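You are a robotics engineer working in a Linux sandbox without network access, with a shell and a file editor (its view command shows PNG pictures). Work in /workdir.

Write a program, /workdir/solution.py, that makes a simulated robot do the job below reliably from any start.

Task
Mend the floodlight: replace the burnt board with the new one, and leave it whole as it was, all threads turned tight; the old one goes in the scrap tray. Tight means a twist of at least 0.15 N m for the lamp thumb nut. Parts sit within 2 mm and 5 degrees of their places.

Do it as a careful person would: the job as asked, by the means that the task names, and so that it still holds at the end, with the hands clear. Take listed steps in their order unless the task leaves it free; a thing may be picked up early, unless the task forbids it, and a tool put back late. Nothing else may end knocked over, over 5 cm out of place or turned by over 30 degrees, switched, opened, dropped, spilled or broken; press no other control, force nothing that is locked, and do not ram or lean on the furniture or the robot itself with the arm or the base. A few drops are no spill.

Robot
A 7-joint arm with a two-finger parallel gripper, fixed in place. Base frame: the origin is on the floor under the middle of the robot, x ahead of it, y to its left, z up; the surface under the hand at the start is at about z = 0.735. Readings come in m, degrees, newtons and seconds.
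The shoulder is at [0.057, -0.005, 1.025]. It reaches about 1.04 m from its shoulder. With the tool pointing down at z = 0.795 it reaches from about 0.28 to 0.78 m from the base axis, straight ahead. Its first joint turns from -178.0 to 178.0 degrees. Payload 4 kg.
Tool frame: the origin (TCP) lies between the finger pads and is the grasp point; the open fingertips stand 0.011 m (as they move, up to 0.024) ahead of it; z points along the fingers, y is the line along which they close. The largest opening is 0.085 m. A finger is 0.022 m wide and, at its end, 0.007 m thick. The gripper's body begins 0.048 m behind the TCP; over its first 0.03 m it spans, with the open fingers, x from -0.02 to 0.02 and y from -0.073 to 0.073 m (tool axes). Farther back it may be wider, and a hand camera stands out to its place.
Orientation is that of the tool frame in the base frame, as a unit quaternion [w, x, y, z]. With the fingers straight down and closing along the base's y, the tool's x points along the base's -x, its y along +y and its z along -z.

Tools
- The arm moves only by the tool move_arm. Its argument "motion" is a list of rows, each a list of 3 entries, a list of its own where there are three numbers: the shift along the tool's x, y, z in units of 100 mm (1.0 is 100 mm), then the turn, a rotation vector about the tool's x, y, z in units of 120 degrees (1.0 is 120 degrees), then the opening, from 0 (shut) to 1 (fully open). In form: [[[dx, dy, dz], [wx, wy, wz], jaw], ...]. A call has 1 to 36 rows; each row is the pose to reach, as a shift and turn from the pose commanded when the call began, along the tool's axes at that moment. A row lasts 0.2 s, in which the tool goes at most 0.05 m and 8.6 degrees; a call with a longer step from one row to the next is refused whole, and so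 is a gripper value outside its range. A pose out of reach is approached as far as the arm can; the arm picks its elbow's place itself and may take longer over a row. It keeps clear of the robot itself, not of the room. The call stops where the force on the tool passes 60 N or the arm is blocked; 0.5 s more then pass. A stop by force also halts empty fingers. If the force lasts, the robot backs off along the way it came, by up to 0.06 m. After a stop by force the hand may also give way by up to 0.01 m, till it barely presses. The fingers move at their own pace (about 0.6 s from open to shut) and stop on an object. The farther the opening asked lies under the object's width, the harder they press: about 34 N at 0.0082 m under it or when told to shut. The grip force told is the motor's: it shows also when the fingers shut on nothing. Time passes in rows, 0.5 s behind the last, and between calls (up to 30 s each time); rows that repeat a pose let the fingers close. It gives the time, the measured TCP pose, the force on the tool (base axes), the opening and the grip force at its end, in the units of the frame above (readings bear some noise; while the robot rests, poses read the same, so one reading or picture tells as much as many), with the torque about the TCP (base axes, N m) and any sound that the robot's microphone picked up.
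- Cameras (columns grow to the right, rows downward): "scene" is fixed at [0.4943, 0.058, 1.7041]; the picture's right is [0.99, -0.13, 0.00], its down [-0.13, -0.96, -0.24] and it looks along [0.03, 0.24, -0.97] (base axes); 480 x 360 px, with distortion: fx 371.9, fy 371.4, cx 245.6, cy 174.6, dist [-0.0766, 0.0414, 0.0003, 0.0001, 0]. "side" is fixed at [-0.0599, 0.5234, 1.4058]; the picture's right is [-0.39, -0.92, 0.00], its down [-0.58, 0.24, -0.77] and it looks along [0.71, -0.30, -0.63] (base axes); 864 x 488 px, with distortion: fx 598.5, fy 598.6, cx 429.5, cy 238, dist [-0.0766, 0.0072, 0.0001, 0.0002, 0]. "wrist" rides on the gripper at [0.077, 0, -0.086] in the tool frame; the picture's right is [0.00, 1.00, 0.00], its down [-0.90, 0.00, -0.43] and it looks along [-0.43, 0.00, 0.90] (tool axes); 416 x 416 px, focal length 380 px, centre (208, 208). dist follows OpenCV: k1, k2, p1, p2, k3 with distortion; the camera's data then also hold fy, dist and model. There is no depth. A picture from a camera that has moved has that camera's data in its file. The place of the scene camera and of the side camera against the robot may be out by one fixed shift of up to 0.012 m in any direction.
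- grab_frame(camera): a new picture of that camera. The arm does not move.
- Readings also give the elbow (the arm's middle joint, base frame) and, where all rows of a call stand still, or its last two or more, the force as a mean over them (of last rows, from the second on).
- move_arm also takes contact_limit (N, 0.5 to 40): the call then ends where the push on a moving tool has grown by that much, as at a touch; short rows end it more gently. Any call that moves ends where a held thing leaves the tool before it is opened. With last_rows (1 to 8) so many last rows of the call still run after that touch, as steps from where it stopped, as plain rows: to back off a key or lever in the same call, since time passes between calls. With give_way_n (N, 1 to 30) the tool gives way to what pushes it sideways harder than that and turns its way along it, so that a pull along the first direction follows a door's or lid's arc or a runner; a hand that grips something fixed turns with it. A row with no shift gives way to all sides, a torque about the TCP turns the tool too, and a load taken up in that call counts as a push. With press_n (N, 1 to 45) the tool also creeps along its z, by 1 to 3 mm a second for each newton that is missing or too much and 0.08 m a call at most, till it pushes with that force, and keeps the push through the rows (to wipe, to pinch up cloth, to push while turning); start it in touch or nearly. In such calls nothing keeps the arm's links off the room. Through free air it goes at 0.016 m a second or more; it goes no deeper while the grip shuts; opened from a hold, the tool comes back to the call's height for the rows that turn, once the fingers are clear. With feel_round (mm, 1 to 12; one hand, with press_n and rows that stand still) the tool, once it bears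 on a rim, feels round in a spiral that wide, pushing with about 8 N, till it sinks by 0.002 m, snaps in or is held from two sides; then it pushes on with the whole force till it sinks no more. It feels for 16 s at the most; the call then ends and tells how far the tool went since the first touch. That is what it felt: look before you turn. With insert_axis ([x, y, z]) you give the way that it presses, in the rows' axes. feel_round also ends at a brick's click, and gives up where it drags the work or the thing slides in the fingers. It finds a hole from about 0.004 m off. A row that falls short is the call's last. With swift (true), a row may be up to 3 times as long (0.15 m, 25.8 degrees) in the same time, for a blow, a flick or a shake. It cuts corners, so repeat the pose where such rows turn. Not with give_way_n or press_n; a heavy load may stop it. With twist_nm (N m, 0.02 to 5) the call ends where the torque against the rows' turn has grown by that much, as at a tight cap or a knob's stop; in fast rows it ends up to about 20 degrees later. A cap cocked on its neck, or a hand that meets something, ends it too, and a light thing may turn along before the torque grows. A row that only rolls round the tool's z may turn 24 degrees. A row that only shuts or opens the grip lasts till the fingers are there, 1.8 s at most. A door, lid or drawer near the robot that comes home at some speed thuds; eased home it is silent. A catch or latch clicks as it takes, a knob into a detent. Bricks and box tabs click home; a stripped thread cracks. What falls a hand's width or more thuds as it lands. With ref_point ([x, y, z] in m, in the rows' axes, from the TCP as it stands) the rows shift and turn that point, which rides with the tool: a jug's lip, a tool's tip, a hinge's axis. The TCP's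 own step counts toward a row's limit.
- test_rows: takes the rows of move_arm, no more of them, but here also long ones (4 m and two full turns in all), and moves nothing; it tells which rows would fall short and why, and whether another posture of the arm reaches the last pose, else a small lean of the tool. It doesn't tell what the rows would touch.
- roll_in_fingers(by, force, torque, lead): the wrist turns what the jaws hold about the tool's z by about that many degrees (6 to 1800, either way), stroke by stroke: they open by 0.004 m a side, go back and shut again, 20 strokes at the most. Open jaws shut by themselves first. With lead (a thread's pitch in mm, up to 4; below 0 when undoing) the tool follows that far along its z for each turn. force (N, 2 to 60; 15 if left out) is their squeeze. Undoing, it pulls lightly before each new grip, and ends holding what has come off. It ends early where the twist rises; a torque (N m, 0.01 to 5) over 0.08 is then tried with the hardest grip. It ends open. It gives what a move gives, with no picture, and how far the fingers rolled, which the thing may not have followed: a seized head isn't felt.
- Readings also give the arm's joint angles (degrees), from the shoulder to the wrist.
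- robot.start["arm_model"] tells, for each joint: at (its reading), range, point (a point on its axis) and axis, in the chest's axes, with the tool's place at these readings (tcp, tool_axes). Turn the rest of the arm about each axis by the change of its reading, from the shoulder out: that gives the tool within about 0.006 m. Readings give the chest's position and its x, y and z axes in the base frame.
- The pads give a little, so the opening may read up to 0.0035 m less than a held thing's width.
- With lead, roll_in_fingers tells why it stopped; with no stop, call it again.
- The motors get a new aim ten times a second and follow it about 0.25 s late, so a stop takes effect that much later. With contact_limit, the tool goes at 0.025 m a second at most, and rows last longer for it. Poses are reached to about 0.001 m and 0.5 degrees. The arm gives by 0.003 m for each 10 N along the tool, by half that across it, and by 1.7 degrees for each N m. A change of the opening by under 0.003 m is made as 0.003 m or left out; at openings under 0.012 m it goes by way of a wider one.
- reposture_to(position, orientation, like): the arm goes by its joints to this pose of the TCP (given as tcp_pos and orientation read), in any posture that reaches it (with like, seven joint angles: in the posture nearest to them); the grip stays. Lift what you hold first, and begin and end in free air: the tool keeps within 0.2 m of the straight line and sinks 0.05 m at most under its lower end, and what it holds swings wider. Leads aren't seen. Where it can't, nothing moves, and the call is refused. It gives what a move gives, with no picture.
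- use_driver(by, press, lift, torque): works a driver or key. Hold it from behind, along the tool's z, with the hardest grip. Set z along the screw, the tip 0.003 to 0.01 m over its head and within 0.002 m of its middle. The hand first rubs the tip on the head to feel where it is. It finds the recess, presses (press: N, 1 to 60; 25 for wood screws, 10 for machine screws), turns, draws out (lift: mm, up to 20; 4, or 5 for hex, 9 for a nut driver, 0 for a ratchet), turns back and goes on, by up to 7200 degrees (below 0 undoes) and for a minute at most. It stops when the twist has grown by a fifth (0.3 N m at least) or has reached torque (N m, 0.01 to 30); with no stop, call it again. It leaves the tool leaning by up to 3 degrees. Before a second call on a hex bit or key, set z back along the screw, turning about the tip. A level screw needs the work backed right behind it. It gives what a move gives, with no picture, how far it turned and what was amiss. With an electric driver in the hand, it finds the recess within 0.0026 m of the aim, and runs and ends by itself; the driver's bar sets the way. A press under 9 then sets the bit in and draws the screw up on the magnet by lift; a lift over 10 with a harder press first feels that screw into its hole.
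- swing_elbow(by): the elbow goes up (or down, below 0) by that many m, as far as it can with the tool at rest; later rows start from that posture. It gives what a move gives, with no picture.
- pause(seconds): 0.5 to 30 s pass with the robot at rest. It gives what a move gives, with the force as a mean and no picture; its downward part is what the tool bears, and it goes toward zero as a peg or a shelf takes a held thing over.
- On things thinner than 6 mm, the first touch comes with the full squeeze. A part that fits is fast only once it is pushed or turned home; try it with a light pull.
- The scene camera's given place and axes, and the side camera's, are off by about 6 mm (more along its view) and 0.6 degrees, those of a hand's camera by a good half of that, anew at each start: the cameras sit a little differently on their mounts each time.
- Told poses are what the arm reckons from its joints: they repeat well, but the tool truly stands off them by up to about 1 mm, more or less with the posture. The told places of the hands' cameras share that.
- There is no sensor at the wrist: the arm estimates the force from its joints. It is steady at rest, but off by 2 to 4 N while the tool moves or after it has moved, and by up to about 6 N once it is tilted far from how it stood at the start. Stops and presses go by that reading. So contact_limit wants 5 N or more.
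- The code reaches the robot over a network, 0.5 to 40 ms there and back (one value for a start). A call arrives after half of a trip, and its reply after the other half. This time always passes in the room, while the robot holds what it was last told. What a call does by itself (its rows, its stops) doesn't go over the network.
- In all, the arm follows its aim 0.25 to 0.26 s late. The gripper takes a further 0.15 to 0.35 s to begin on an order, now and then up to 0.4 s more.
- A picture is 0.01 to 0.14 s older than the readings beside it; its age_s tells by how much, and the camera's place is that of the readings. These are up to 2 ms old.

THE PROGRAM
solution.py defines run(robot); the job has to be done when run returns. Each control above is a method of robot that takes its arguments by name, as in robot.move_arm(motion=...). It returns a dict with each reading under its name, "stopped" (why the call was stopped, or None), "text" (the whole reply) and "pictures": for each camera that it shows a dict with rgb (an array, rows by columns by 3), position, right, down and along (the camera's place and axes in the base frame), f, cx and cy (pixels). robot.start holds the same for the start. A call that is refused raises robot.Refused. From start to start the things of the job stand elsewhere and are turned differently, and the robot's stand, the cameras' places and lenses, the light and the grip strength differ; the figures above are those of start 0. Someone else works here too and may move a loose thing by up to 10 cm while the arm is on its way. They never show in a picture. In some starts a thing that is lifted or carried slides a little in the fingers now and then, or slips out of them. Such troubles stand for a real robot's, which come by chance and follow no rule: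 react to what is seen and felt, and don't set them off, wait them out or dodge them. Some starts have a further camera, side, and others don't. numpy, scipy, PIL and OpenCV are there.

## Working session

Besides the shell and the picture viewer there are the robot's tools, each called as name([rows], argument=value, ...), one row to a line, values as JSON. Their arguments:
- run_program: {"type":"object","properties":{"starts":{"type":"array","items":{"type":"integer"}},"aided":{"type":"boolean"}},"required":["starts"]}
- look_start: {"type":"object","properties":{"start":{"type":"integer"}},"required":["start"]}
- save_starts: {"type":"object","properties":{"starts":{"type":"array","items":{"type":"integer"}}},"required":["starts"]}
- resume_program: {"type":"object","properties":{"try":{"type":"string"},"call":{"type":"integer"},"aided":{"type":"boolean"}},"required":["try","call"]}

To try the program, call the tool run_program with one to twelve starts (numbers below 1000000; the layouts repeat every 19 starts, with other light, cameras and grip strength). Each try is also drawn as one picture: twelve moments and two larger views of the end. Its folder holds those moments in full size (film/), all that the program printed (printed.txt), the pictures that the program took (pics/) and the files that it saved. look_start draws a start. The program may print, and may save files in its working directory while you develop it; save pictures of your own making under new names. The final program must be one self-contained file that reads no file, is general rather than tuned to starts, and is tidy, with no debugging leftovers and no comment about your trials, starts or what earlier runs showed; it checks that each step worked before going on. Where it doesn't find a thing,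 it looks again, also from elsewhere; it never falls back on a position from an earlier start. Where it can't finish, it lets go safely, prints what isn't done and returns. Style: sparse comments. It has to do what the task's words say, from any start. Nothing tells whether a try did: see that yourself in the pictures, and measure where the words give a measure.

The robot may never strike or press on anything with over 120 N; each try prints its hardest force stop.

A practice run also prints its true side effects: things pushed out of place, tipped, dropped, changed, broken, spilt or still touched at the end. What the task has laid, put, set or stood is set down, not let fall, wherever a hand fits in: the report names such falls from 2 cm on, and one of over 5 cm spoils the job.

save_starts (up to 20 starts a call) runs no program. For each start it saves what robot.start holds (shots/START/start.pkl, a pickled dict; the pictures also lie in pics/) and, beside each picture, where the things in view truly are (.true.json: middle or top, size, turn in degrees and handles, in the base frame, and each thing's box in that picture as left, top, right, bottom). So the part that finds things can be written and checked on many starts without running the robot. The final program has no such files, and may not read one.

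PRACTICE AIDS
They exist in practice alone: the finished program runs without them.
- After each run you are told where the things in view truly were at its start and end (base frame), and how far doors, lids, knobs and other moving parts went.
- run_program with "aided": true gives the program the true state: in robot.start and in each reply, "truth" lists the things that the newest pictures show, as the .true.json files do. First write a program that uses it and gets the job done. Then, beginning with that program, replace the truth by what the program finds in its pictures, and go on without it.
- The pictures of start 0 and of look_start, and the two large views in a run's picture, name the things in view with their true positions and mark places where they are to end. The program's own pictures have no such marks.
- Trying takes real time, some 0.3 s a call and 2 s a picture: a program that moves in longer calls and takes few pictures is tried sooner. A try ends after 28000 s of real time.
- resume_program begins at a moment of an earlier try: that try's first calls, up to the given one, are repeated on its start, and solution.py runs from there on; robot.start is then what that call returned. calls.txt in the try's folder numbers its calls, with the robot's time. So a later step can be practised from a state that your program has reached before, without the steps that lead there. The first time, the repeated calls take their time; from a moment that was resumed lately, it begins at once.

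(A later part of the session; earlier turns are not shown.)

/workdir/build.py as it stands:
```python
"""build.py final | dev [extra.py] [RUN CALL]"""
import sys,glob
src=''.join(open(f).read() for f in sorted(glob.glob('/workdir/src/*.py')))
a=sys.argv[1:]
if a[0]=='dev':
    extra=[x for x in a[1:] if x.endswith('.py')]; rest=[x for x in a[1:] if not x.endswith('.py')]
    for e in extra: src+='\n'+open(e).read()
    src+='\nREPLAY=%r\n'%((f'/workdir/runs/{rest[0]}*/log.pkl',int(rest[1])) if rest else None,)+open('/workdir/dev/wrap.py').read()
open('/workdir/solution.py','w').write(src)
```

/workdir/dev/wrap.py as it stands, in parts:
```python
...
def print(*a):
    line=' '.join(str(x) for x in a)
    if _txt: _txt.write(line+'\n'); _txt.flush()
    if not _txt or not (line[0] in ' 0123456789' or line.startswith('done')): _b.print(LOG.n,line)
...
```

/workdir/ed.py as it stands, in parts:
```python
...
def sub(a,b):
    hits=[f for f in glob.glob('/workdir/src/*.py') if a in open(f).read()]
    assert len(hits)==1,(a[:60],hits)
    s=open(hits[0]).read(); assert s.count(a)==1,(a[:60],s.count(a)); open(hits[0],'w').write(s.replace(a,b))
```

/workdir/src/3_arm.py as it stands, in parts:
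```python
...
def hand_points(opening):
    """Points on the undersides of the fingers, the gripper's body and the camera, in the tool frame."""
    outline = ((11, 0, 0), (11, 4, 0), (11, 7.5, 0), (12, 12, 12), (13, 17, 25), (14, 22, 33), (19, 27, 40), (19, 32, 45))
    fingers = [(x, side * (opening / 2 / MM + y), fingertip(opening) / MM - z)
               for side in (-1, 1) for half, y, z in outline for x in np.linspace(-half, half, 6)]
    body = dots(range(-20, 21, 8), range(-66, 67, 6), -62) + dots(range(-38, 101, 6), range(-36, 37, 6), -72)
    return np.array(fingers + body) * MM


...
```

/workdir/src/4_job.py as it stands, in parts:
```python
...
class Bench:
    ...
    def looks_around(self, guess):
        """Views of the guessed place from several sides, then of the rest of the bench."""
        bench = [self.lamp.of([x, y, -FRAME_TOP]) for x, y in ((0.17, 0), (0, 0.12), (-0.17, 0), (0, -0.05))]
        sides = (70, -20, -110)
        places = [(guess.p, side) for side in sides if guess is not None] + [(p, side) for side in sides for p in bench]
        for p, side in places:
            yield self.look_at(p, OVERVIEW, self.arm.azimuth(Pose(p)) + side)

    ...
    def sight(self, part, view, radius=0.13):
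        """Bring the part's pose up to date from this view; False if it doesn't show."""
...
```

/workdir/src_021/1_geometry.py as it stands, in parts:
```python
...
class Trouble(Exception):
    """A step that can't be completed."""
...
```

```bash
cd /workdir && sed -n 900,1230p solution.py
```

```text
        raise Trouble("the floodlight can't be found")

    def lamp_views(self, twist):
        for height, forward, sides in ((OVERVIEW, 40 * MM, (0, -90, -180)), (TRAVEL, 0, (-180, -90, 0))):
            for side in sides:
                over = self.lamp.of([0, 0 if side == -90 else forward, height - FRAME_TOP])
                self.arm.go(self.arm.pulled_in(downward(over, self.lamp.yaw + side + twist)))
                yield self.eye.look()

    def measure_lamp(self):
        """Views from three sides tell the lamp's place and the camera's error; a touch tells the height."""
        arm, opening = self.arm, 40 * MM
        for twist in (0, -20, 20):
            views = list(self.lamp_views(twist))
            _, lamp, misfit = calibrate(views, self.lamp)
            if misfit < 1:
                break
        else:
            raise Trouble("the floodlight doesn't show clearly enough")
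        touch = downward(lamp.p + UP * fingertip(opening), lamp.yaw)
        arm.go(touch.moved(UP * 22 * MM), opening)
        if not arm.feel_to(touch.p[2] - 10 * MM, gentle=18 * MM):
            raise Trouble("the floodlight's frame isn't where it was seen")
        top = arm.tool.p[2] - fingertip(arm.opening)
        self.table = top - FRAME_TOP
        self.rise()
        self.eye.error, lamp, misfit = calibrate(views, lamp.at_height(top))
        if misfit > 1.2:
            raise Trouble("the views of the floodlight don't agree")
        self.lamp = level(lamp.at_height(top).p, lamp.yaw)
        return views[:3]

    def find_tray(self, views):
        for view in views:
            for seen in detect(view, TRAY, [self.table + TRAY.height], freedom())[:1]:
                if seen.good(0.72) or seen.good(0.9, 0.42):
                    self.tray = self.arm.handy(seen.pose)
                    return
        raise Trouble("the scrap tray can't be found")

    def find_rack(self, view, board):
        """The parts rest that the new board lies across; its long edges leave it free to slide in a fit."""
        top = self.table + RACK.height
        view.hide(board.of(NEW_BOARD.corners(1 * MM)))
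        axes = [board.at_height(top) @ level((0, 0, 0), 90)] + candidates(view, RACK, top, count=1)
        seen = max((fit(view, RACK, axis @ level((x * MM, 0, 0)), freedom(), (9, 7, 5, 3, 2))
                    for axis in axes for x in range(-120, 121, 15)),
                   key=lambda s: s.edges * s.share_in_view * s.colour)
        if seen.good(0.75, 0.4):
            self.rack = seen.pose

    def ground(self, pose):
        """What lies under a place: the height that carries a plate, and the height of the floor."""
        for thing, shape, rest, floor in ((self.tray, TRAY, TRAY_FLOOR, TRAY_FLOOR),
                                          (self.rack, RACK, RACK_TOP, RACK_FLOOR)):
            if thing and shape.covers(thing, pose.p):
                return self.table + rest, self.table + floor
        return self.table, self.table

    def possible(self, part, shape, pose):
        """Within reach, and not inside the table, the lamp or another part."""
        top, bottom = pose.p[2], pose.p[2] - shape.height
        if bottom < self.table - 6 * MM or not 0.15 < gap_xy(pose, Pose(self.arm.shoulder)) < self.arm.reach + 0.1:
            return False
        if FRAME.covers(self.lamp, pose.p) and top < min(part.seat.p[2], self.table + FRAME_TOP) - 8 * MM:
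            return False
        if part.is_nut and LAMP.covers(self.lamp, pose.p, 3 * MM) and bottom < self.table + FIN_TOP - 4 * MM:
            return False
        for other in self.parts:
            if other is not part:
                gap = gap_xy(pose, other.pose)
                shared = min(top - other.pose.p[2] + other.shape.height, other.pose.p[2] - bottom)
                if gap < 12 * MM and shared > 4 * MM or gap < 20 * MM and other.is_nut and part.is_nut:
                    return False
        return True

    def settled(self, part, view, seen):
        """The seen pose laid level on what is under it, if the picture bears that out."""
        shape, pose = seen.shape, seen.pose
        under = [*self.ground(pose), self.table, self.table + RACK_TOP]
        if part.spot and gap_xy(pose, part.spot) < 20 * MM:
            under.insert(0, part.spot.p[2])
        for z in [part.seat.p[2]] if gap_xy(pose, part.seat) < 6 * MM else np.add(under, shape.height):
            rise = pose.p[2] - z
            if pose.tilt < 15 and abs(rise) < 6 * MM:
                flat = fit(view, shape, level(view.on_ray(pose.p, z), pose.yaw), freedom(), (4, 3, 2))
                if flat.edges > seen.edges - 0.12 or pose.tilt < (4 if shape.round else 2) and abs(rise) < 2.5 * MM:
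                    return flat.pose
        return pose

    def sight(self, part, view, radius=0.13):
        """Bring the part's pose up to date from this view; False if it doesn't show."""
        found = [fit(view, part.shape, part.pose, LOOSE)]
        if not (found[0].good(0.7) and norm(found[0].pose.p - part.pose.p) < 6 * MM):
            for shape in part.faces:
                found += detect(view, shape, [self.table + shape.height + z for z in (0, RACK_TOP)], LOOSE,
                                near=part.pose.p, radius=radius, count=3)
                found += detect(view, shape, [part.seat.p[2], self.table + STUD_TOP + shape.height], LOOSE,
                                near=self.lamp.p, radius=0.05, count=2)
        found = best_first(s for s in found if s.shape is not BURNT_BACK or s.good(0.86, 0.7))[:7]
        if part.is_nut:
            found = [fit_posture(view, s, self.ground(s.pose)[1]) for s in found if s.good(0.42)]
        elif not any(s.edges > 0.9 for s in found[:1]):
            found = [fit_leaning(view, s) for s in found]
        for seen in best_first(s for s in found if s.good(0.69 if part.is_nut else 0.62)):
            pose = self.settled(part, view, seen)
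            if self.possible(part, seen.shape, pose):
                if seen.shape is part.shape:
                    period = 1 if part.shape.round else 180
                    pose = pose @ level((0, 0, 0), period * round((part.pose.yaw - pose.yaw) / period))
                part.shape, part.pose = seen.shape, pose
                return True
        return False

    def locate(self, part):
        """Look for the part where it last was, and then all round."""
        near = self.look_at(part.pose.p, TRAVEL, self.arm.handy(part.pose).yaw)
        if not (self.sight(part, near, 0.2) or any(self.sight(part, view, 1.0) for view in self.looks_around(part.pose))):
            raise Trouble(f"the {part.shape.name} can't be found")

    def overlap(self, points, but=None):
        """How deep the points reach into the things on the bench, taken as upright boxes; below 0 if clear."""
        boxes = [(self.lamp, 0, 0, 77, 36, 6), (self.lamp, 0, 0, 60, 30, 38)]
        for side in (-1, 1):
            boxes += [(self.lamp, 50 * side, 0, 3, 3, 88),
                      (self.tray, 83 * side, 0, 2, 50, 24), (self.tray, 0, 48 * side, 85, 2, 24),
                      (self.rack, 0, 30 * side, 145, 3, 12)]
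        boxes = [(pose, np.array(sizes) * MM) for pose, *sizes in boxes if pose]
        boxes += [(part.pose, [0, 0, part.shape.length / 2, part.shape.width / 2, part.pose.p[2] - self.table])
                  for part in self.parts if part is not but]
        depth = -5 * MM
        for pose, (x, y, half_x, half_y, height) in boxes:
            inside = [half_x + 1 * MM, half_y + 1 * MM] - np.abs(pose.inv().of(points)[:, :2] - [x, y])
            depth = max(depth, np.minimum(inside.min(1), self.table + height - points[:, 2]).max())
        return depth

    def map_table(self, view):
        """Mark the bare table round the lamp, on a grid in the lamp's axes."""
        uv = view.project(self.lamp.of(self.grid))
        image = sample(view.soft, uv)
        shade = np.log(cv2.GaussianBlur(image.mean(2), (0, 0), 1) + 5)
        slope = np.hypot(*[cv2.Sobel(shade, cv2.CV_32F, *d) / 8 for d in ((1, 0), (0, 1))])
        plain = view.shows(uv) & view.is_colour(image, "grey") & (slope < 0.022)
        square = np.ones((3, 3), np.uint8)
        _, regions = cv2.connectedComponents(cv2.erode(plain.astype(np.uint8), square), connectivity=4)
        counts = np.bincount(regions[(np.abs(self.grid[..., :2]) < [0.11, 0.09]).all(-1)])
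        self.bare |= cv2.dilate(np.uint8(np.isin(regions, 1 + np.flatnonzero(counts[1:] > 150))), square)

    def is_bare(self, points):
        cells = (self.lamp.inv().of(points) - self.grid[0, 0])[:, :2] / CELL
        return sample(self.bare, cells, cv2.BORDER_CONSTANT).all()

    def table_spot(self, part):
        """A bare place out of the way, on the robot's side of the lamp if it can be, with room for the hand."""
        shape, world = part.shape, self.lamp.of(self.grid)
        from_tray = -np.sign(self.lamp.inv().of(self.tray.p)[0])
        x, y = self.grid[..., 0] * from_tray, self.grid[..., 1] * np.sign(self.lamp.inv().of(self.arm.shoulder)[1])
        distance = norm((world - self.arm.shoulder)[..., :2], axis=-1)
        for view in chain([None], self.looks_around(None)):
            if view:
                self.map_table(view)
            bare = self.bare.copy()
            for other in self.parts:
                for pose in filter(None, (other.pose if other is not part else None, other.spot)):
                    room = 25 * MM if part.is_nut and not other.is_nut else 6 * MM
                    bare[other.shape.covers(pose, world, room)] = 0
            for margin, side in ((20 * MM, y), (14 * MM, y), (14 * MM, np.abs(y))):
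                half = np.array([shape.width / 2 + margin, shape.length / 2 + margin / 2])
                free = cv2.erode(bare, np.ones(2 * (half / CELL).astype(int) + 1, np.uint8), borderValue=0) > 0
                free &= (side > 80 * MM + shape.width / 2) | (np.abs(x) > 0.19) & (side > 0)
                free &= (distance > 0.26) & (distance < 0.68)
                if free.any():
                    best = np.where(free, np.hypot(x + 0.1, y - 0.13), np.inf).argmin()
                    return level(world.reshape(-1, 3)[best], self.lamp.yaw + 180 * (from_tray < 0))
        raise Trouble(f"there is no free place for the {shape.name}")

    def rack_spots(self, board):
        """Places on the parts rest that leave room for the fingers beside the new board."""
        if self.rack is None:
            return []
        way = np.sign(self.rack.inv().of(board.p)[0])
        spots = [self.arm.handy(self.rack @ level((way * x * MM, 0, 0), 90)) for x in (-117, -44, 29)]
        return [s for s in spots if gap_xy(s, board) > 70 * MM and self.overlap(s.of(FRAME.points) + UP * 10 * MM) < 0
                and self.arm.reaches(downward(s.p + UP * 60 * MM, 0))]


# ---------------------------------------------------------------- the job

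STROKE = 288
NUT_OPENING = 34 * MM
NUT_LIGHT_GRIP = 21.5 * MM
TIGHT = 0.33
NUDGES = np.array([(0, 0), (0, 0), (1.2, 0), (-1.2, 0), (0, 1.2), (0, -1.2), (2.2, 0), (-2.2, 0)]) * MM


@dataclass
class Grasp:
    tool: Pose
    opening: float
    overlap: float
    cost: float


class Repair(Bench):
    def survey(self):
        self.find_lamp()
        views = self.measure_lamp()
        seat, plates = self.lamp.at_height(self.table + SINK_TOP), []
        for shape, tips in ((BURNT_BOARD, -7), (SPACER, -6), (REFLECTOR, 2.5), (PANE, -6.5), (FRAME, -6)):
            ledge = seat.p[2] if plates and plates[-1].shape.width > shape.width else self.table + FIN_TOP
            seat = seat.moved(UP * shape.height)
            plates.append(Part(shape, seat, seat, tips * MM, ledge))
        self.burnt, *self.covers = plates
        seats = [self.lamp.nudged([x, 0, NUT.height, 0, 0, 0]) for x in (STUD_OFFSET, -STUD_OFFSET)]
        self.nuts = [Part(NUT, seat, seat, 2 * MM) for seat in seats]
        self.board = Part(NEW_BOARD, self.burnt.seat, self.lamp, self.burnt.tips, self.burnt.ledge)
        self.parts = plates + self.nuts + [self.board]

        self.find_tray(chain(views, self.looks_around(None)))
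        if not any(self.sight(self.board, view, 1.0) for view in chain(views[:0:-1], self.looks_around(None))):
            raise Trouble("the new board can't be found")
        between = (2 * self.board.pose.p + self.lamp.at_height(self.table).p) / 3
        views.append(self.look_at(between, OVERVIEW, self.board.pose.yaw))
        self.sight(self.board, views[-1])
        self.find_rack(views[-1], self.board.pose)
        for view in views:
            self.map_table(view)

        spacer, reflector, pane, frame = self.covers
        self.board.spot, spots = self.board.pose.moved(-UP * NEW_BOARD.height), self.rack_spots(self.board.pose)
        for part in [frame, pane, spacer] + self.nuts:
            part.spot = spots.pop(0) if spots else self.table_spot(part)
        reflector.spot = frame.spot.moved(UP * FRAME.height)

    # ---- picking up

    def best_grasp(self, part, pose, failed=()):
        """The way of gripping a part at `pose` that has most room; across its middle, if it can be."""
        shape, arm = part.shape, self.arm
        tip, floor = fingertip(shape.width), min(self.ground(pose)[1], pose.p[2] - shape.height)
        if part.on_studs:
            floor = part.ledge + len(failed) * MM
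        if shape.round:
            ways = list(product(range(-180, 180, 15), (0,), (0, 7) if shape is NUT else (0, 3)))
        else:
            ways = list(product((0, 180), (0,) if part.is_nut else (0, 10, -10, 20, -20, 40, -40),
                                (0, max(0.0, 0.8 - part.tips / MM))))
        grasps = []
        for spin, along, lift in ways:
            tool = pose @ downward([along * MM, 0, part.tips + lift * MM - shape.height + tip], spin)
            awkward = abs(wrap(tool.yaw - arm.azimuth(tool))) > 165
            tool = arm.leaned(tool.moved(UP * 45 * MM), tip).moved(-UP * 45 * MM)
            tool = self.clear_of_floor(tool, shape, floor)
            tried = sum(gap_xy(tool, other) < 6 * MM and abs(wrap(tool.yaw - other.yaw)) < 25 for other in failed)
            for play in (9, 5):
                opening = shape.width + play * MM
                overlap = 0.0 if part.on_studs else self.overlap(tool.of(hand_points(opening)), part)
                cost = (max(overlap, 20 * overlap) / MM + 0.3 * abs(along) + 0.7 * lift - play
                        + 5 * tried ** 2 + 15 * awkward
                        + abs(wrap(tool.yaw - self.lamp.yaw)) / 90 + abs(wrap(tool.yaw - arm.aim.yaw)) / 200)
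                grasps.append(Grasp(tool, opening, overlap, cost))
        return min(grasps, key=lambda g: g.cost)

    def clear_of_floor(self, tool, shape, floor):
        half = shape.width / 2 + 4 * MM
        lowest = tool.of(box_corners((-11 * MM, 11 * MM), (-half, half), [fingertip(shape.width)]))[:, 2].min()
        return tool.moved(UP * max(0.0, floor + 0.7 * MM - lowest))

    def way_out(self, part):
        """The shortest free shift over the table that lets the hand get round a plate."""
        shape = part.shape
        outline = part.pose.of(shape.points[shape.roles == RIM]) - UP * (shape.height - 1 * MM)
        away = np.degrees(np.arctan2(*(part.pose.p - self.lamp.p)[1::-1]))
        for distance, angle in product((30, 45, 60, 80), (0, 30, -30, 60, -60, 90, -90)):
            shift = turn(UP, away + angle)[:, 0] * distance * MM
            swept = np.vstack([outline + t * shift for t in (0.5, 0.75, 1)])
            if (self.overlap(swept, part) < 1 * MM and self.is_bare(part.pose.moved(shift).p[None])
                    and self.best_grasp(part, part.pose.moved(0.7 * shift)).overlap < 0):
                return shift
        return None

    def drag_clear(self, part):
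        """Draw a plate to a freer place with the fingertips on it; False if it has no way to go."""
        arm, opening = self.arm, 21 * MM
        shift = self.way_out(part)
        if shift is None:
            return False
        hand, tip = hand_points(opening), fingertip(opening)
        tools = [downward(part.pose.p + UP * tip, part.pose.yaw + spin) for spin in (-90, 90, -60, 60, -120, 120)]
        tool = min((t for t in tools if abs(wrap(t.yaw - arm.azimuth(t))) < 165),
                   key=lambda t: self.overlap(t.of(hand), part))
        if self.travel(tool.moved(UP * 15 * MM), opening):
            on_top = arm.feel_to(self.ground(part.pose)[1] + tip + 1.5 * MM, 6, 25 * MM)
            rows = [(arm.aim, opening)] * 4 + arm.path(arm.aim, arm.aim.moved(shift), 3 * MM)
            arm.run(rows, **({"press_n": 8} if on_top else {}))
            arm.aim = arm.tool
        self.rise()
        self.locate(part)
        return True

    def move_nuts_from(self, plate):
        near = [nut for nut in self.nuts if not nut.on_studs and plate.shape.covers(plate.pose, nut.pose.p, 45 * MM)]
        for nut in near:
            nut.spot = self.table_spot(nut)
            self.carry(nut, self.park, lambda part: part.parked)
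        return bool(near)

    def pick_up(self, part):
        arm, failed = self.arm, []
        for _ in range(14):
            shape, expected = part.shape, part.seat if part.seated else part.pose
            grasp = self.best_grasp(part, expected, failed)
            hemmed_in = grasp.overlap > 1 * MM and not part.is_nut and part.pose.p[2] < self.table + 32 * MM
            if hemmed_in and (self.drag_clear(part) or self.move_nuts_from(part)):
                continue
            hover = max(part.pose.p[2] + 15 * MM, self.table + 38 * MM) + fingertip(grasp.opening)
            self.travel(grasp.tool.at_height(hover), grasp.opening)
            if not self.sight(part, self.eye.look()):
                failed.append(grasp.tool)
                self.locate(part)
                continue
            found = part.seat if part.seated else part.pose
            change = expected.inv() @ found
            leeway = 8 if part.is_nut else 2.5
            if part.shape is not shape or norm(change.p) > 4 * MM or max(abs(change.yaw), change.tilt) > leeway:
                continue
            tool = Pose(grasp.tool.p + found.p - expected.p, turn(UP, change.yaw) @ grasp.tool.R)
            arm.go(tool.at_height(arm.aim.p[2]), grasp.opening)
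            if arm.feel_to(tool.p[2], 8, 4 * MM) < 1.5 * MM:
                seen = fit(self.eye.look(), shape, part.pose, freedom(z=1, tilt=1))
                if seen.good(0.45, 0.4) and gap_xy(seen.pose, part.pose) < 3 * MM:
```

```bash
cd /workdir && sed -n 1230,1545p solution.py
```

```text
                if seen.good(0.45, 0.4) and gap_xy(seen.pose, part.pose) < 3 * MM:
                    arm.grip(0)
                    if arm.holds(shape):
                        return self.lift(part, seen.pose, grasp.opening)
                    arm.grip(grasp.opening)
            failed.append(tool)
            arm.go(arm.aim.at_height(hover))
        raise Trouble(f"the {shape.name} can't be gripped")

    def lift(self, part, pose, opening):
        arm = self.arm
        if part.shape.round:
            pose = pose @ level((0, 0, 0), arm.tool.yaw - pose.yaw)
        hold = arm.tool.inv() @ pose
        arm.load, part.hold = part, hold.moved([0, -hold.p[1], 0])
        if FRAME.covers(self.lamp, pose.p):
            if arm.feel_to(self.table + TRAVEL, 18, 0) > 10 * MM:
                arm.feel_to(arm.aim.p[2] - 60 * MM, 6, 0)
                self.release(part, pose)
                raise Slipped(f"the {part.shape.name} jams on the studs")
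        else:
            arm.go(arm.aim.moved(UP * 20 * MM))
            self.rise()

    def check_hold(self, part):
        """Measure how the part sits in the fingers; returns the view, with the part masked."""
        view, shape = self.eye.look(), part.shape
        start, reaches = view.tool @ part.hold, (10, 6, 4, 2)
        spread = np.array([8 * MM, 2 * MM, 3 * MM, *np.radians([3, 8, 3])])
        seen = fit(view, shape, start, spread, reaches)
        for xs, angles in (((0,), (0,)), ((-8, -4, 0, 4, 8), (-21, -14, -7, 0, 7, 14, 21))):
            if not seen.good(0.7):
                tries = [start.nudged([x * MM, 0, z * MM, 0, np.radians(a), 0])
                         for x in xs for z in (0, -3, -6, -9, -12) for a in angles]
                seen = max([seen] + [fit(view, shape, t, spread, reaches) for t in tries], key=lambda s: s.merit)
        change = start.inv() @ seen.pose
        if shape.round and abs(change.p[2]) < 1.5 * MM and change.tilt < 4:
            seen = fit(view, shape, start, freedom(xy=5, z=0.3, yaw=0.001), reaches)
        if seen.good(0.45, 0.4):
            part.hold = view.tool.inv() @ seen.pose
        view.hide((view.tool @ part.hold).of(shape.corners(1 * MM)))
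        return view

    def regrip_if_askew(self, part):
        off, lean = (2.5 * MM, 4) if part.shape.round else (14 * MM, 12)
        if abs(part.hold.p[0]) > off or part.hold.tilt > lean:
            self.park(part)
            raise Slipped(f"the {part.shape.name} sat askew in the fingers")

    # ---- setting down

    def release(self, part, pose):
        arm = self.arm
        arm.load, part.pose = None, pose
        arm.grip(part.shape.width + 8 * MM)
        self.rise()

    def over(self, part, place):
        """Carry the held part above a place and see how it sits."""
        self.travel((place @ part.hold.inv()).at_height(self.table + TRAVEL))
        return self.check_hold(part)

    def set_down(self, part):
        """Lower the held part onto its spot and let go; False if something is in the way."""
        arm, rest = self.arm, part.spot.moved(UP * part.shape.height)
        goal = self.clear_of_floor(rest @ part.hold.inv(), part.shape, self.ground(rest)[1])
        if (not self.travel(arm.leaned(goal.moved(UP * 35 * MM)))
                or arm.feel_to(goal.p[2] - 5 * MM, 6, 10 * MM) > 11 * MM):
            self.rise()
            return False
        self.release(part, rest)
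        return True

    def park(self, part):
        for _ in range(4):
            self.over(part, part.spot)
            if self.set_down(part):
                return
            part.spot = self.table_spot(part)
        raise Trouble(f"the {part.shape.name} can't be set down")

    def carry(self, part, deliver, arrived):
        """Take a part and deliver it, again and again till it is seen to have arrived."""
        for _ in range(8):
            try:
                (self.unscrew if part.shape is NUT and part.on_studs else self.pick_up)(part)
                deliver(part)
            except Slipped as slip:
                print(f"Looking again: {slip}.")
                self.arm.load = None
                self.arm.grip(part.shape.width + 8 * MM)
                self.rise()
            if not self.sight(part, self.eye.look(), 0.3):
                part.pose = level(self.arm.tool.at_height(self.table + part.shape.height).p, part.pose.yaw)
            elif arrived(part):
                return
            self.locate(part)
            if arrived(part):
                return
        raise Trouble(f"the {part.shape.name} doesn't get to its place")

    # ---- the old board

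    def in_tray(self, part):
        def masked(view):
            view.hide(part.pose.of(part.shape.corners()), 1)
            return view

        self.find_tray(map(masked, self.looks_around(self.tray)))
        inside = TRAY.covers(self.tray, part.pose.of(part.shape.corners())).all()
        return inside and part.pose.p[2] < self.table + TRAY_FLOOR + part.shape.height + 4 * MM

    def scrap(self, part):
        for _ in range(4):
            part.spot = self.tray.at_height(self.table + TRAY_FLOOR)
            seen = fit(self.over(part, part.spot), TRAY, self.tray, freedom(xy=3, yaw=2))
            if (seen.edges > 0.5 or seen.share_in_view < 0.08) and self.set_down(part):
                return
            self.find_tray(self.looks_around(self.tray))
        raise Trouble("the burnt board can't be laid in the scrap tray")

    # ---- plates onto the studs

    def seat_as_seen(self, part, view):
        """The part's seat, corrected by where this view shows the lamp's foot."""
        seen = fit(view, LAMP_FOOT, self.lamp, freedom(xy=0.7, yaw=0.01), (4, 3, 2))
        if seen.edges > 0.7 and gap_xy(seen.pose, self.lamp) < 2 * MM:
            return part.seat.moved((seen.pose.p - self.lamp.p) * [1, 1, 0])
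        return part.seat

    def stack(self, part):
        arm = self.arm
        on_tips = self.table + STUD_TOP + part.shape.height - part.seat.p[2]
        for nudge in NUDGES:
            view = self.over(part, part.seat)
            self.regrip_if_askew(part)
            home = self.seat_as_seen(part, view).nudged([*nudge, 0, 0, 0, 0]) @ part.hold.inv()
            arm.go(home.moved(UP * (on_tips + 5 * MM)))
            if not arm.feel_to(home.p[2] + on_tips - 7 * MM, 6, 10 * MM):
                self.check_hold(part)
                if (arm.tool @ part.hold).tilt < 3.5:
                    home = self.clear_of_floor(part.seat @ part.hold.inv(), part.shape, part.ledge)
                    if arm.feel_to(home.p[2] - 3 * MM, 7, 7 * MM) < 7 * MM:
                        return self.release(part, part.seat)
            arm.feel_to(self.table + TRAVEL, 18, 0)
        raise Trouble(f"the {part.shape.name} doesn't go over the studs")

    # ---- nuts

    def nut_grasp(self, nut, rise, side):
        z = nut.seat.p[2] - NUT.height + rise + nut.tips + fingertip(NUT.width)
        return downward(nut.seat.at_height(z).p, self.arm.azimuth(nut.seat) + side)

    def nut_rise(self, nut, guess):
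        """How far over its seat a nut on the stud is seen to be."""
        view = self.eye.look()
        seen = max((fit(view, NUT, nut.seat.moved(UP * (guess + dz * MM)), freedom(xy=0.15, z=5))
                    for dz in (0, -3, 3)), key=lambda s: s.merit)
        if not fit(view, NUT, seen.pose, freedom(xy=1, z=2, tilt=1), (4, 3, 2)).good(0.55, 0.4):
            raise Slipped("the thumb nut isn't on its stud")
        nut.pose = seen.pose
        return seen.pose.p[2] - nut.seat.p[2]

    def stroke(self, degrees, jaw, bias, pull=0.0):
        """Grip, turn under a light push or pull, and then tug; returns how far the hand rose."""
        arm = self.arm
        before, start = arm.tool.p[2], arm.aim.moved(UP * bias)
        rows = [(arm.aim, jaw), (start, jaw)] + arm.rolling(start, degrees, jaw)
        if pull:
            rows += [(rows[-1][0].at_height(before + pull), jaw)] * 2
        if not arm.run(rows) or not arm.holds(NUT):
            raise Slipped("the thumb nut wasn't turned")
        return arm.tool.p[2] - before

    def swing_back(self, nut, rise, degrees, side):
        """Let go of the nut and turn the open hand back."""
        arm = self.arm
        relaxed = arm.aim.at_height(arm.tool.p[2])
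        start = self.nut_grasp(nut, rise, side) @ level((0, 0, 0), -degrees)
        arm.run([(relaxed, arm.jaw), (relaxed, NUT_OPENING), (start, NUT_OPENING)]
                + arm.rolling(start, degrees, NUT_OPENING))

    def over_stud(self, nut, side, jaw=None):
        """Above the stud, with the elbow placed for long strokes."""
        arm = self.arm
        self.travel(self.nut_grasp(nut, 0, 0).at_height(self.table + TRAVEL), jaw)
        arm.raise_elbow()
        arm.run(arm.rolling(arm.aim, -side, arm.jaw))

    def unscrew(self, nut):
        arm, side = self.arm, -STROKE / 2
        nut.tight = False
        self.over_stud(nut, side, NUT_OPENING)
        rise = max(0.0, self.nut_rise(nut, nut.pose.p[2] - nut.seat.p[2]))
        if arm.feel_to(self.nut_grasp(nut, rise, side).p[2], 8, 4 * MM) > 2 * MM:
            raise Slipped("the fingers didn't get round the thumb nut")
        for _ in range(16):
            depth = arm.tool.p[2] - nut.seat.p[2] - rise
            gain = self.stroke(-STROKE, 0, 2.5 * MM, 6 * MM)
            if gain > 3.8 * MM:
                arm.load, nut.hold = nut, Pose([0, 0, depth], FINGERS_DOWN)
                return self.rise()
            rise += np.clip(gain, 0, PITCH * STROKE / 360)
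            self.swing_back(nut, rise, STROKE, side)
        raise Trouble("the thumb nut doesn't come off")

    def start_thread(self, nut):
        """Set the held nut on the stud and turn it till it can't be pulled off."""
        arm, side = self.arm, STROKE / 2
        landing = nut.seat.p[2] + 6 * MM
        self.over_stud(nut, side)
        for nudge in NUDGES:
            view = self.check_hold(nut)
            self.regrip_if_askew(nut)
            target = level(self.seat_as_seen(nut, view).at_height(landing).p, arm.azimuth(nut.seat) + side)
            home = target.nudged([*nudge, 0, 0, 0, 0]) @ Pose(nut.hold.p, FINGERS_DOWN).inv()
            arm.go(home.moved(UP * 7 * MM))
            arm.feel_to(home.p[2] - 4 * MM, 6, 9 * MM)
            landed = arm.tool.p[2] - home.p[2]
            gain = self.stroke(STROKE, 0, -1.8 * MM, 4 * MM)
            if gain < 1 * MM:
                arm.load = None
                return 6 * MM + landed + gain
            self.rise()
            arm.run(arm.rolling(arm.aim, -STROKE, 0))
        raise Trouble("the thumb nut doesn't catch its thread")

    def quarter_turn(self, nut):
        """Tip a nut from its face onto its edge, or from there onto its collar, by leaning the hand over."""
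        arm, on_edge = self.arm, nut.shape is NUT_ON_EDGE
        after, x, z, lean = (NUT, -4, -4, -30) if on_edge else (NUT_ON_EDGE, 3, -1.4, -20)
        yaw = (nut.pose if on_edge else nut.spot).yaw
        result = level(nut.pose.at_height(self.table + after.height).p, yaw)
        hold = Pose([x * MM, 0, z * MM + fingertip(NUT.width)])
        start, end = (downward(head, yaw + 180) @ Pose(R=turn([0, 1, 0], degrees)) @ hold.inv()
                      for head, degrees in ((nut.pose.p - UP * HEAD_DEPTH[nut.shape], lean),
                                            (result.p - UP * HEAD_DEPTH[after], 60)))
        if self.travel(start.moved(UP * 25 * MM), NUT_OPENING) and arm.feel_to(start.p[2], 8, 4 * MM) < 1.5 * MM:
            arm.grip(0)
            if arm.holds(NUT):
                arm.go(start.moved(UP * 25 * MM))
                arm.go(end.moved(UP * 15 * MM))
                arm.feel_to(end.p[2] - 1.5 * MM, 6, 8 * MM)
                nut.shape, nut.pose = after, result
            arm.grip(NUT_OPENING)
        self.rise()

    def turn_up(self, nut):
        self.park(nut)
        for _ in range(3):
            self.locate(nut)
            aligned = nut.shape is NUT_OVER or abs(wrap(nut.pose.yaw - nut.spot.yaw)) < 20
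            if nut.shape is NUT or not (nut.parked and aligned):
                break
            self.quarter_turn(nut)

    def screw_on(self, nut):
        arm, side = self.arm, STROKE / 2
        if nut.shape is not NUT:
            self.turn_up(nut)
            raise Slipped("the thumb nut had fallen over")
        rise = self.start_thread(nut)
        for count in range(14):
            self.swing_back(nut, rise, -STROKE, side)
            before, rise = rise, self.nut_rise(nut, rise)
            self.stroke(STROKE, NUT_LIGHT_GRIP, -0.5 * MM)
            if rise < 0.5 * MM or count and rise < 2.5 * MM and before - rise < -0.5 * MM:
                break
            rise -= PITCH * STROKE / 360
        self.swing_back(nut, max(0.0, rise), -STROKE / 2, 0)
        for torque in [TIGHT] * 2 + [0.75 * TIGHT] * 4:
            if arm.tighten(400, torque):
                break
        else:
            raise Trouble("the thumb nut doesn't get tight")
        self.nut_rise(nut, 0.0)
        arm.go(self.nut_grasp(nut, 0, 0).at_height(self.table + TRAVEL), NUT_OPENING)
        nut.tight = True

    # ---- all in order

    def steps(self):
        def moves(words, parts, deliver, arrived):
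            return [(words.format(part.shape.name), partial(self.carry, part, deliver, arrived)) for part in parts]

        yield "find the things", self.survey
        yield from moves("take off the {}", self.nuts + self.covers[::-1], self.park, lambda part: part.parked)
        yield from moves("lay the {} in the scrap tray", [self.burnt], self.scrap, self.in_tray)
        yield from moves("put on the {}", [self.board] + self.covers, self.stack, lambda part: part.seated)
        yield from moves("screw the {} tight", self.nuts, self.screw_on, lambda nut: nut.seated and nut.tight)

    def withdraw(self):
        """Set down what is still held and take the hand away."""
        arm = self.arm
        if arm.load and not self.set_down(arm.load):
            arm.feel_to(self.table, 6, 0)
        arm.load = None
        arm.grip(min(WIDE_OPEN, arm.opening + 8 * MM))
        self.rise()
        arm.go(arm.pulled_in(arm.aim.at_height(self.table + OVERVIEW)))


def run(robot):
    job = Repair(robot)
    try:
        for name, step in job.steps():
            step()
            print("done:", name)
        print("The floodlight is mended.")
    except (Trouble, robot.Refused) as trouble:
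        print(f"Not done, from this step on: {name} ({trouble}).")
    try:
        job.withdraw()
    except (Trouble, robot.Refused) as trouble:
        print(f"The hand may not be clear: {trouble}.")
```

```bash
cd /workdir && cat ed.py && python3 - <<'E'
from ed import sub
sub("""    outline = ((11, 0, 0), (11, 4, 0), (11, 7.5, 0), (12, 12, 12), (13, 17, 25), (14, 22, 33), (19, 27, 40), (19, 32, 45))
""","""    outline = ((11, 0, 0), (11, 4, 0), (11, 7.5, 0), (12, 12, 12),
               (13, 17, 25), (14, 22, 33), (19, 27, 40), (19, 32, 45))
""")
sub("""        if not (self.sight(part, near, 0.2) or any(self.sight(part, view, 1.0) for view in self.looks_around(part.pose))):
            raise Trouble(f"the {part.shape.name} can't be found")
""","""        if self.sight(part, near, 0.2):
            return
        if not any(self.sight(part, view, 1.0) for view in self.looks_around(part.pose)):
            raise Trouble(f"the {part.shape.name} can't be found")
""")
E
tail -c 120 src/1_geometry.py | cat -A | tail -5; head -5 src/2_vision.py | cat -A
```

```text
import glob
def sub(a,b):
    hits=[f for f in glob.glob('/workdir/src/*.py') if a in open(f).read()]
    assert len(hits)==1,(a[:60],hits)
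    s=open(hits[0]).read(); assert s.count(a)==1,(a[:60],s.count(a)); open(hits[0],'w').write(s.replace(a,b))
dlight's foot", (154, 72, 80), SCREWS, {"dark": dots((-72, 72), (-12, 0, 12), -76)},$
                  [STACK_BODY])$
$
$
$
# ---------------------------------------------------------------- vision$
$
class View:$
    """A picture with the pose of its camera."""$
$
```

```bash
cd /workdir && sed -i '1d' src/2_vision.py && python3 build.py final && python3 - <<'E'
import re
s=open('/workdir/solution.py').read()
print([s[:m.start()].count('\n') for m in re.finditer(r'\n\n\n\n',s)], max(map(len,s.splitlines())))
compile(s,'s','exec')
E
grep -n "open(\|import \|#" solution.py; cp solution.py /workdir/final_024.py
```

```text
[212] 120
2:from contextlib import suppress
3:from dataclasses import dataclass
4:from functools import partial
5:from itertools import chain, product
7:import cv2
8:import numpy as np
9:from numpy.linalg import norm
10:from scipy.spatial.transform import Rotation
16:# Heights over the table.
35:# ---------------------------------------------------------------- geometry
99:# ---------------------------------------------------------------- the things
100:# Shapes are given in mm, from the middle of the top face, with x along the length.
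237:        # What lies under the pane shows through it, but hardly changes its greenness.
549:# ---------------------------------------------------------------- arm and hand camera
787:# ---------------------------------------------------------------- the bench
795:    seat: Pose          # its place on the lamp
796:    pose: Pose          # where it was last known to be
797:    tips: float         # how far over its underside the fingertips are to end
798:    ledge: float = 0.0  # the height of what stands out under it on the lamp
799:    hold: Pose = None   # its pose in the tool frame while it is held
800:    spot: Pose = None   # the place that it is to be parked on
1088:# ---------------------------------------------------------------- the job
1136:    # ---- picking up
1281:    # ---- setting down
1333:    # ---- the old board
1353:    # ---- plates onto the studs
1379:    # ---- nuts
1511:    # ---- all in order
```

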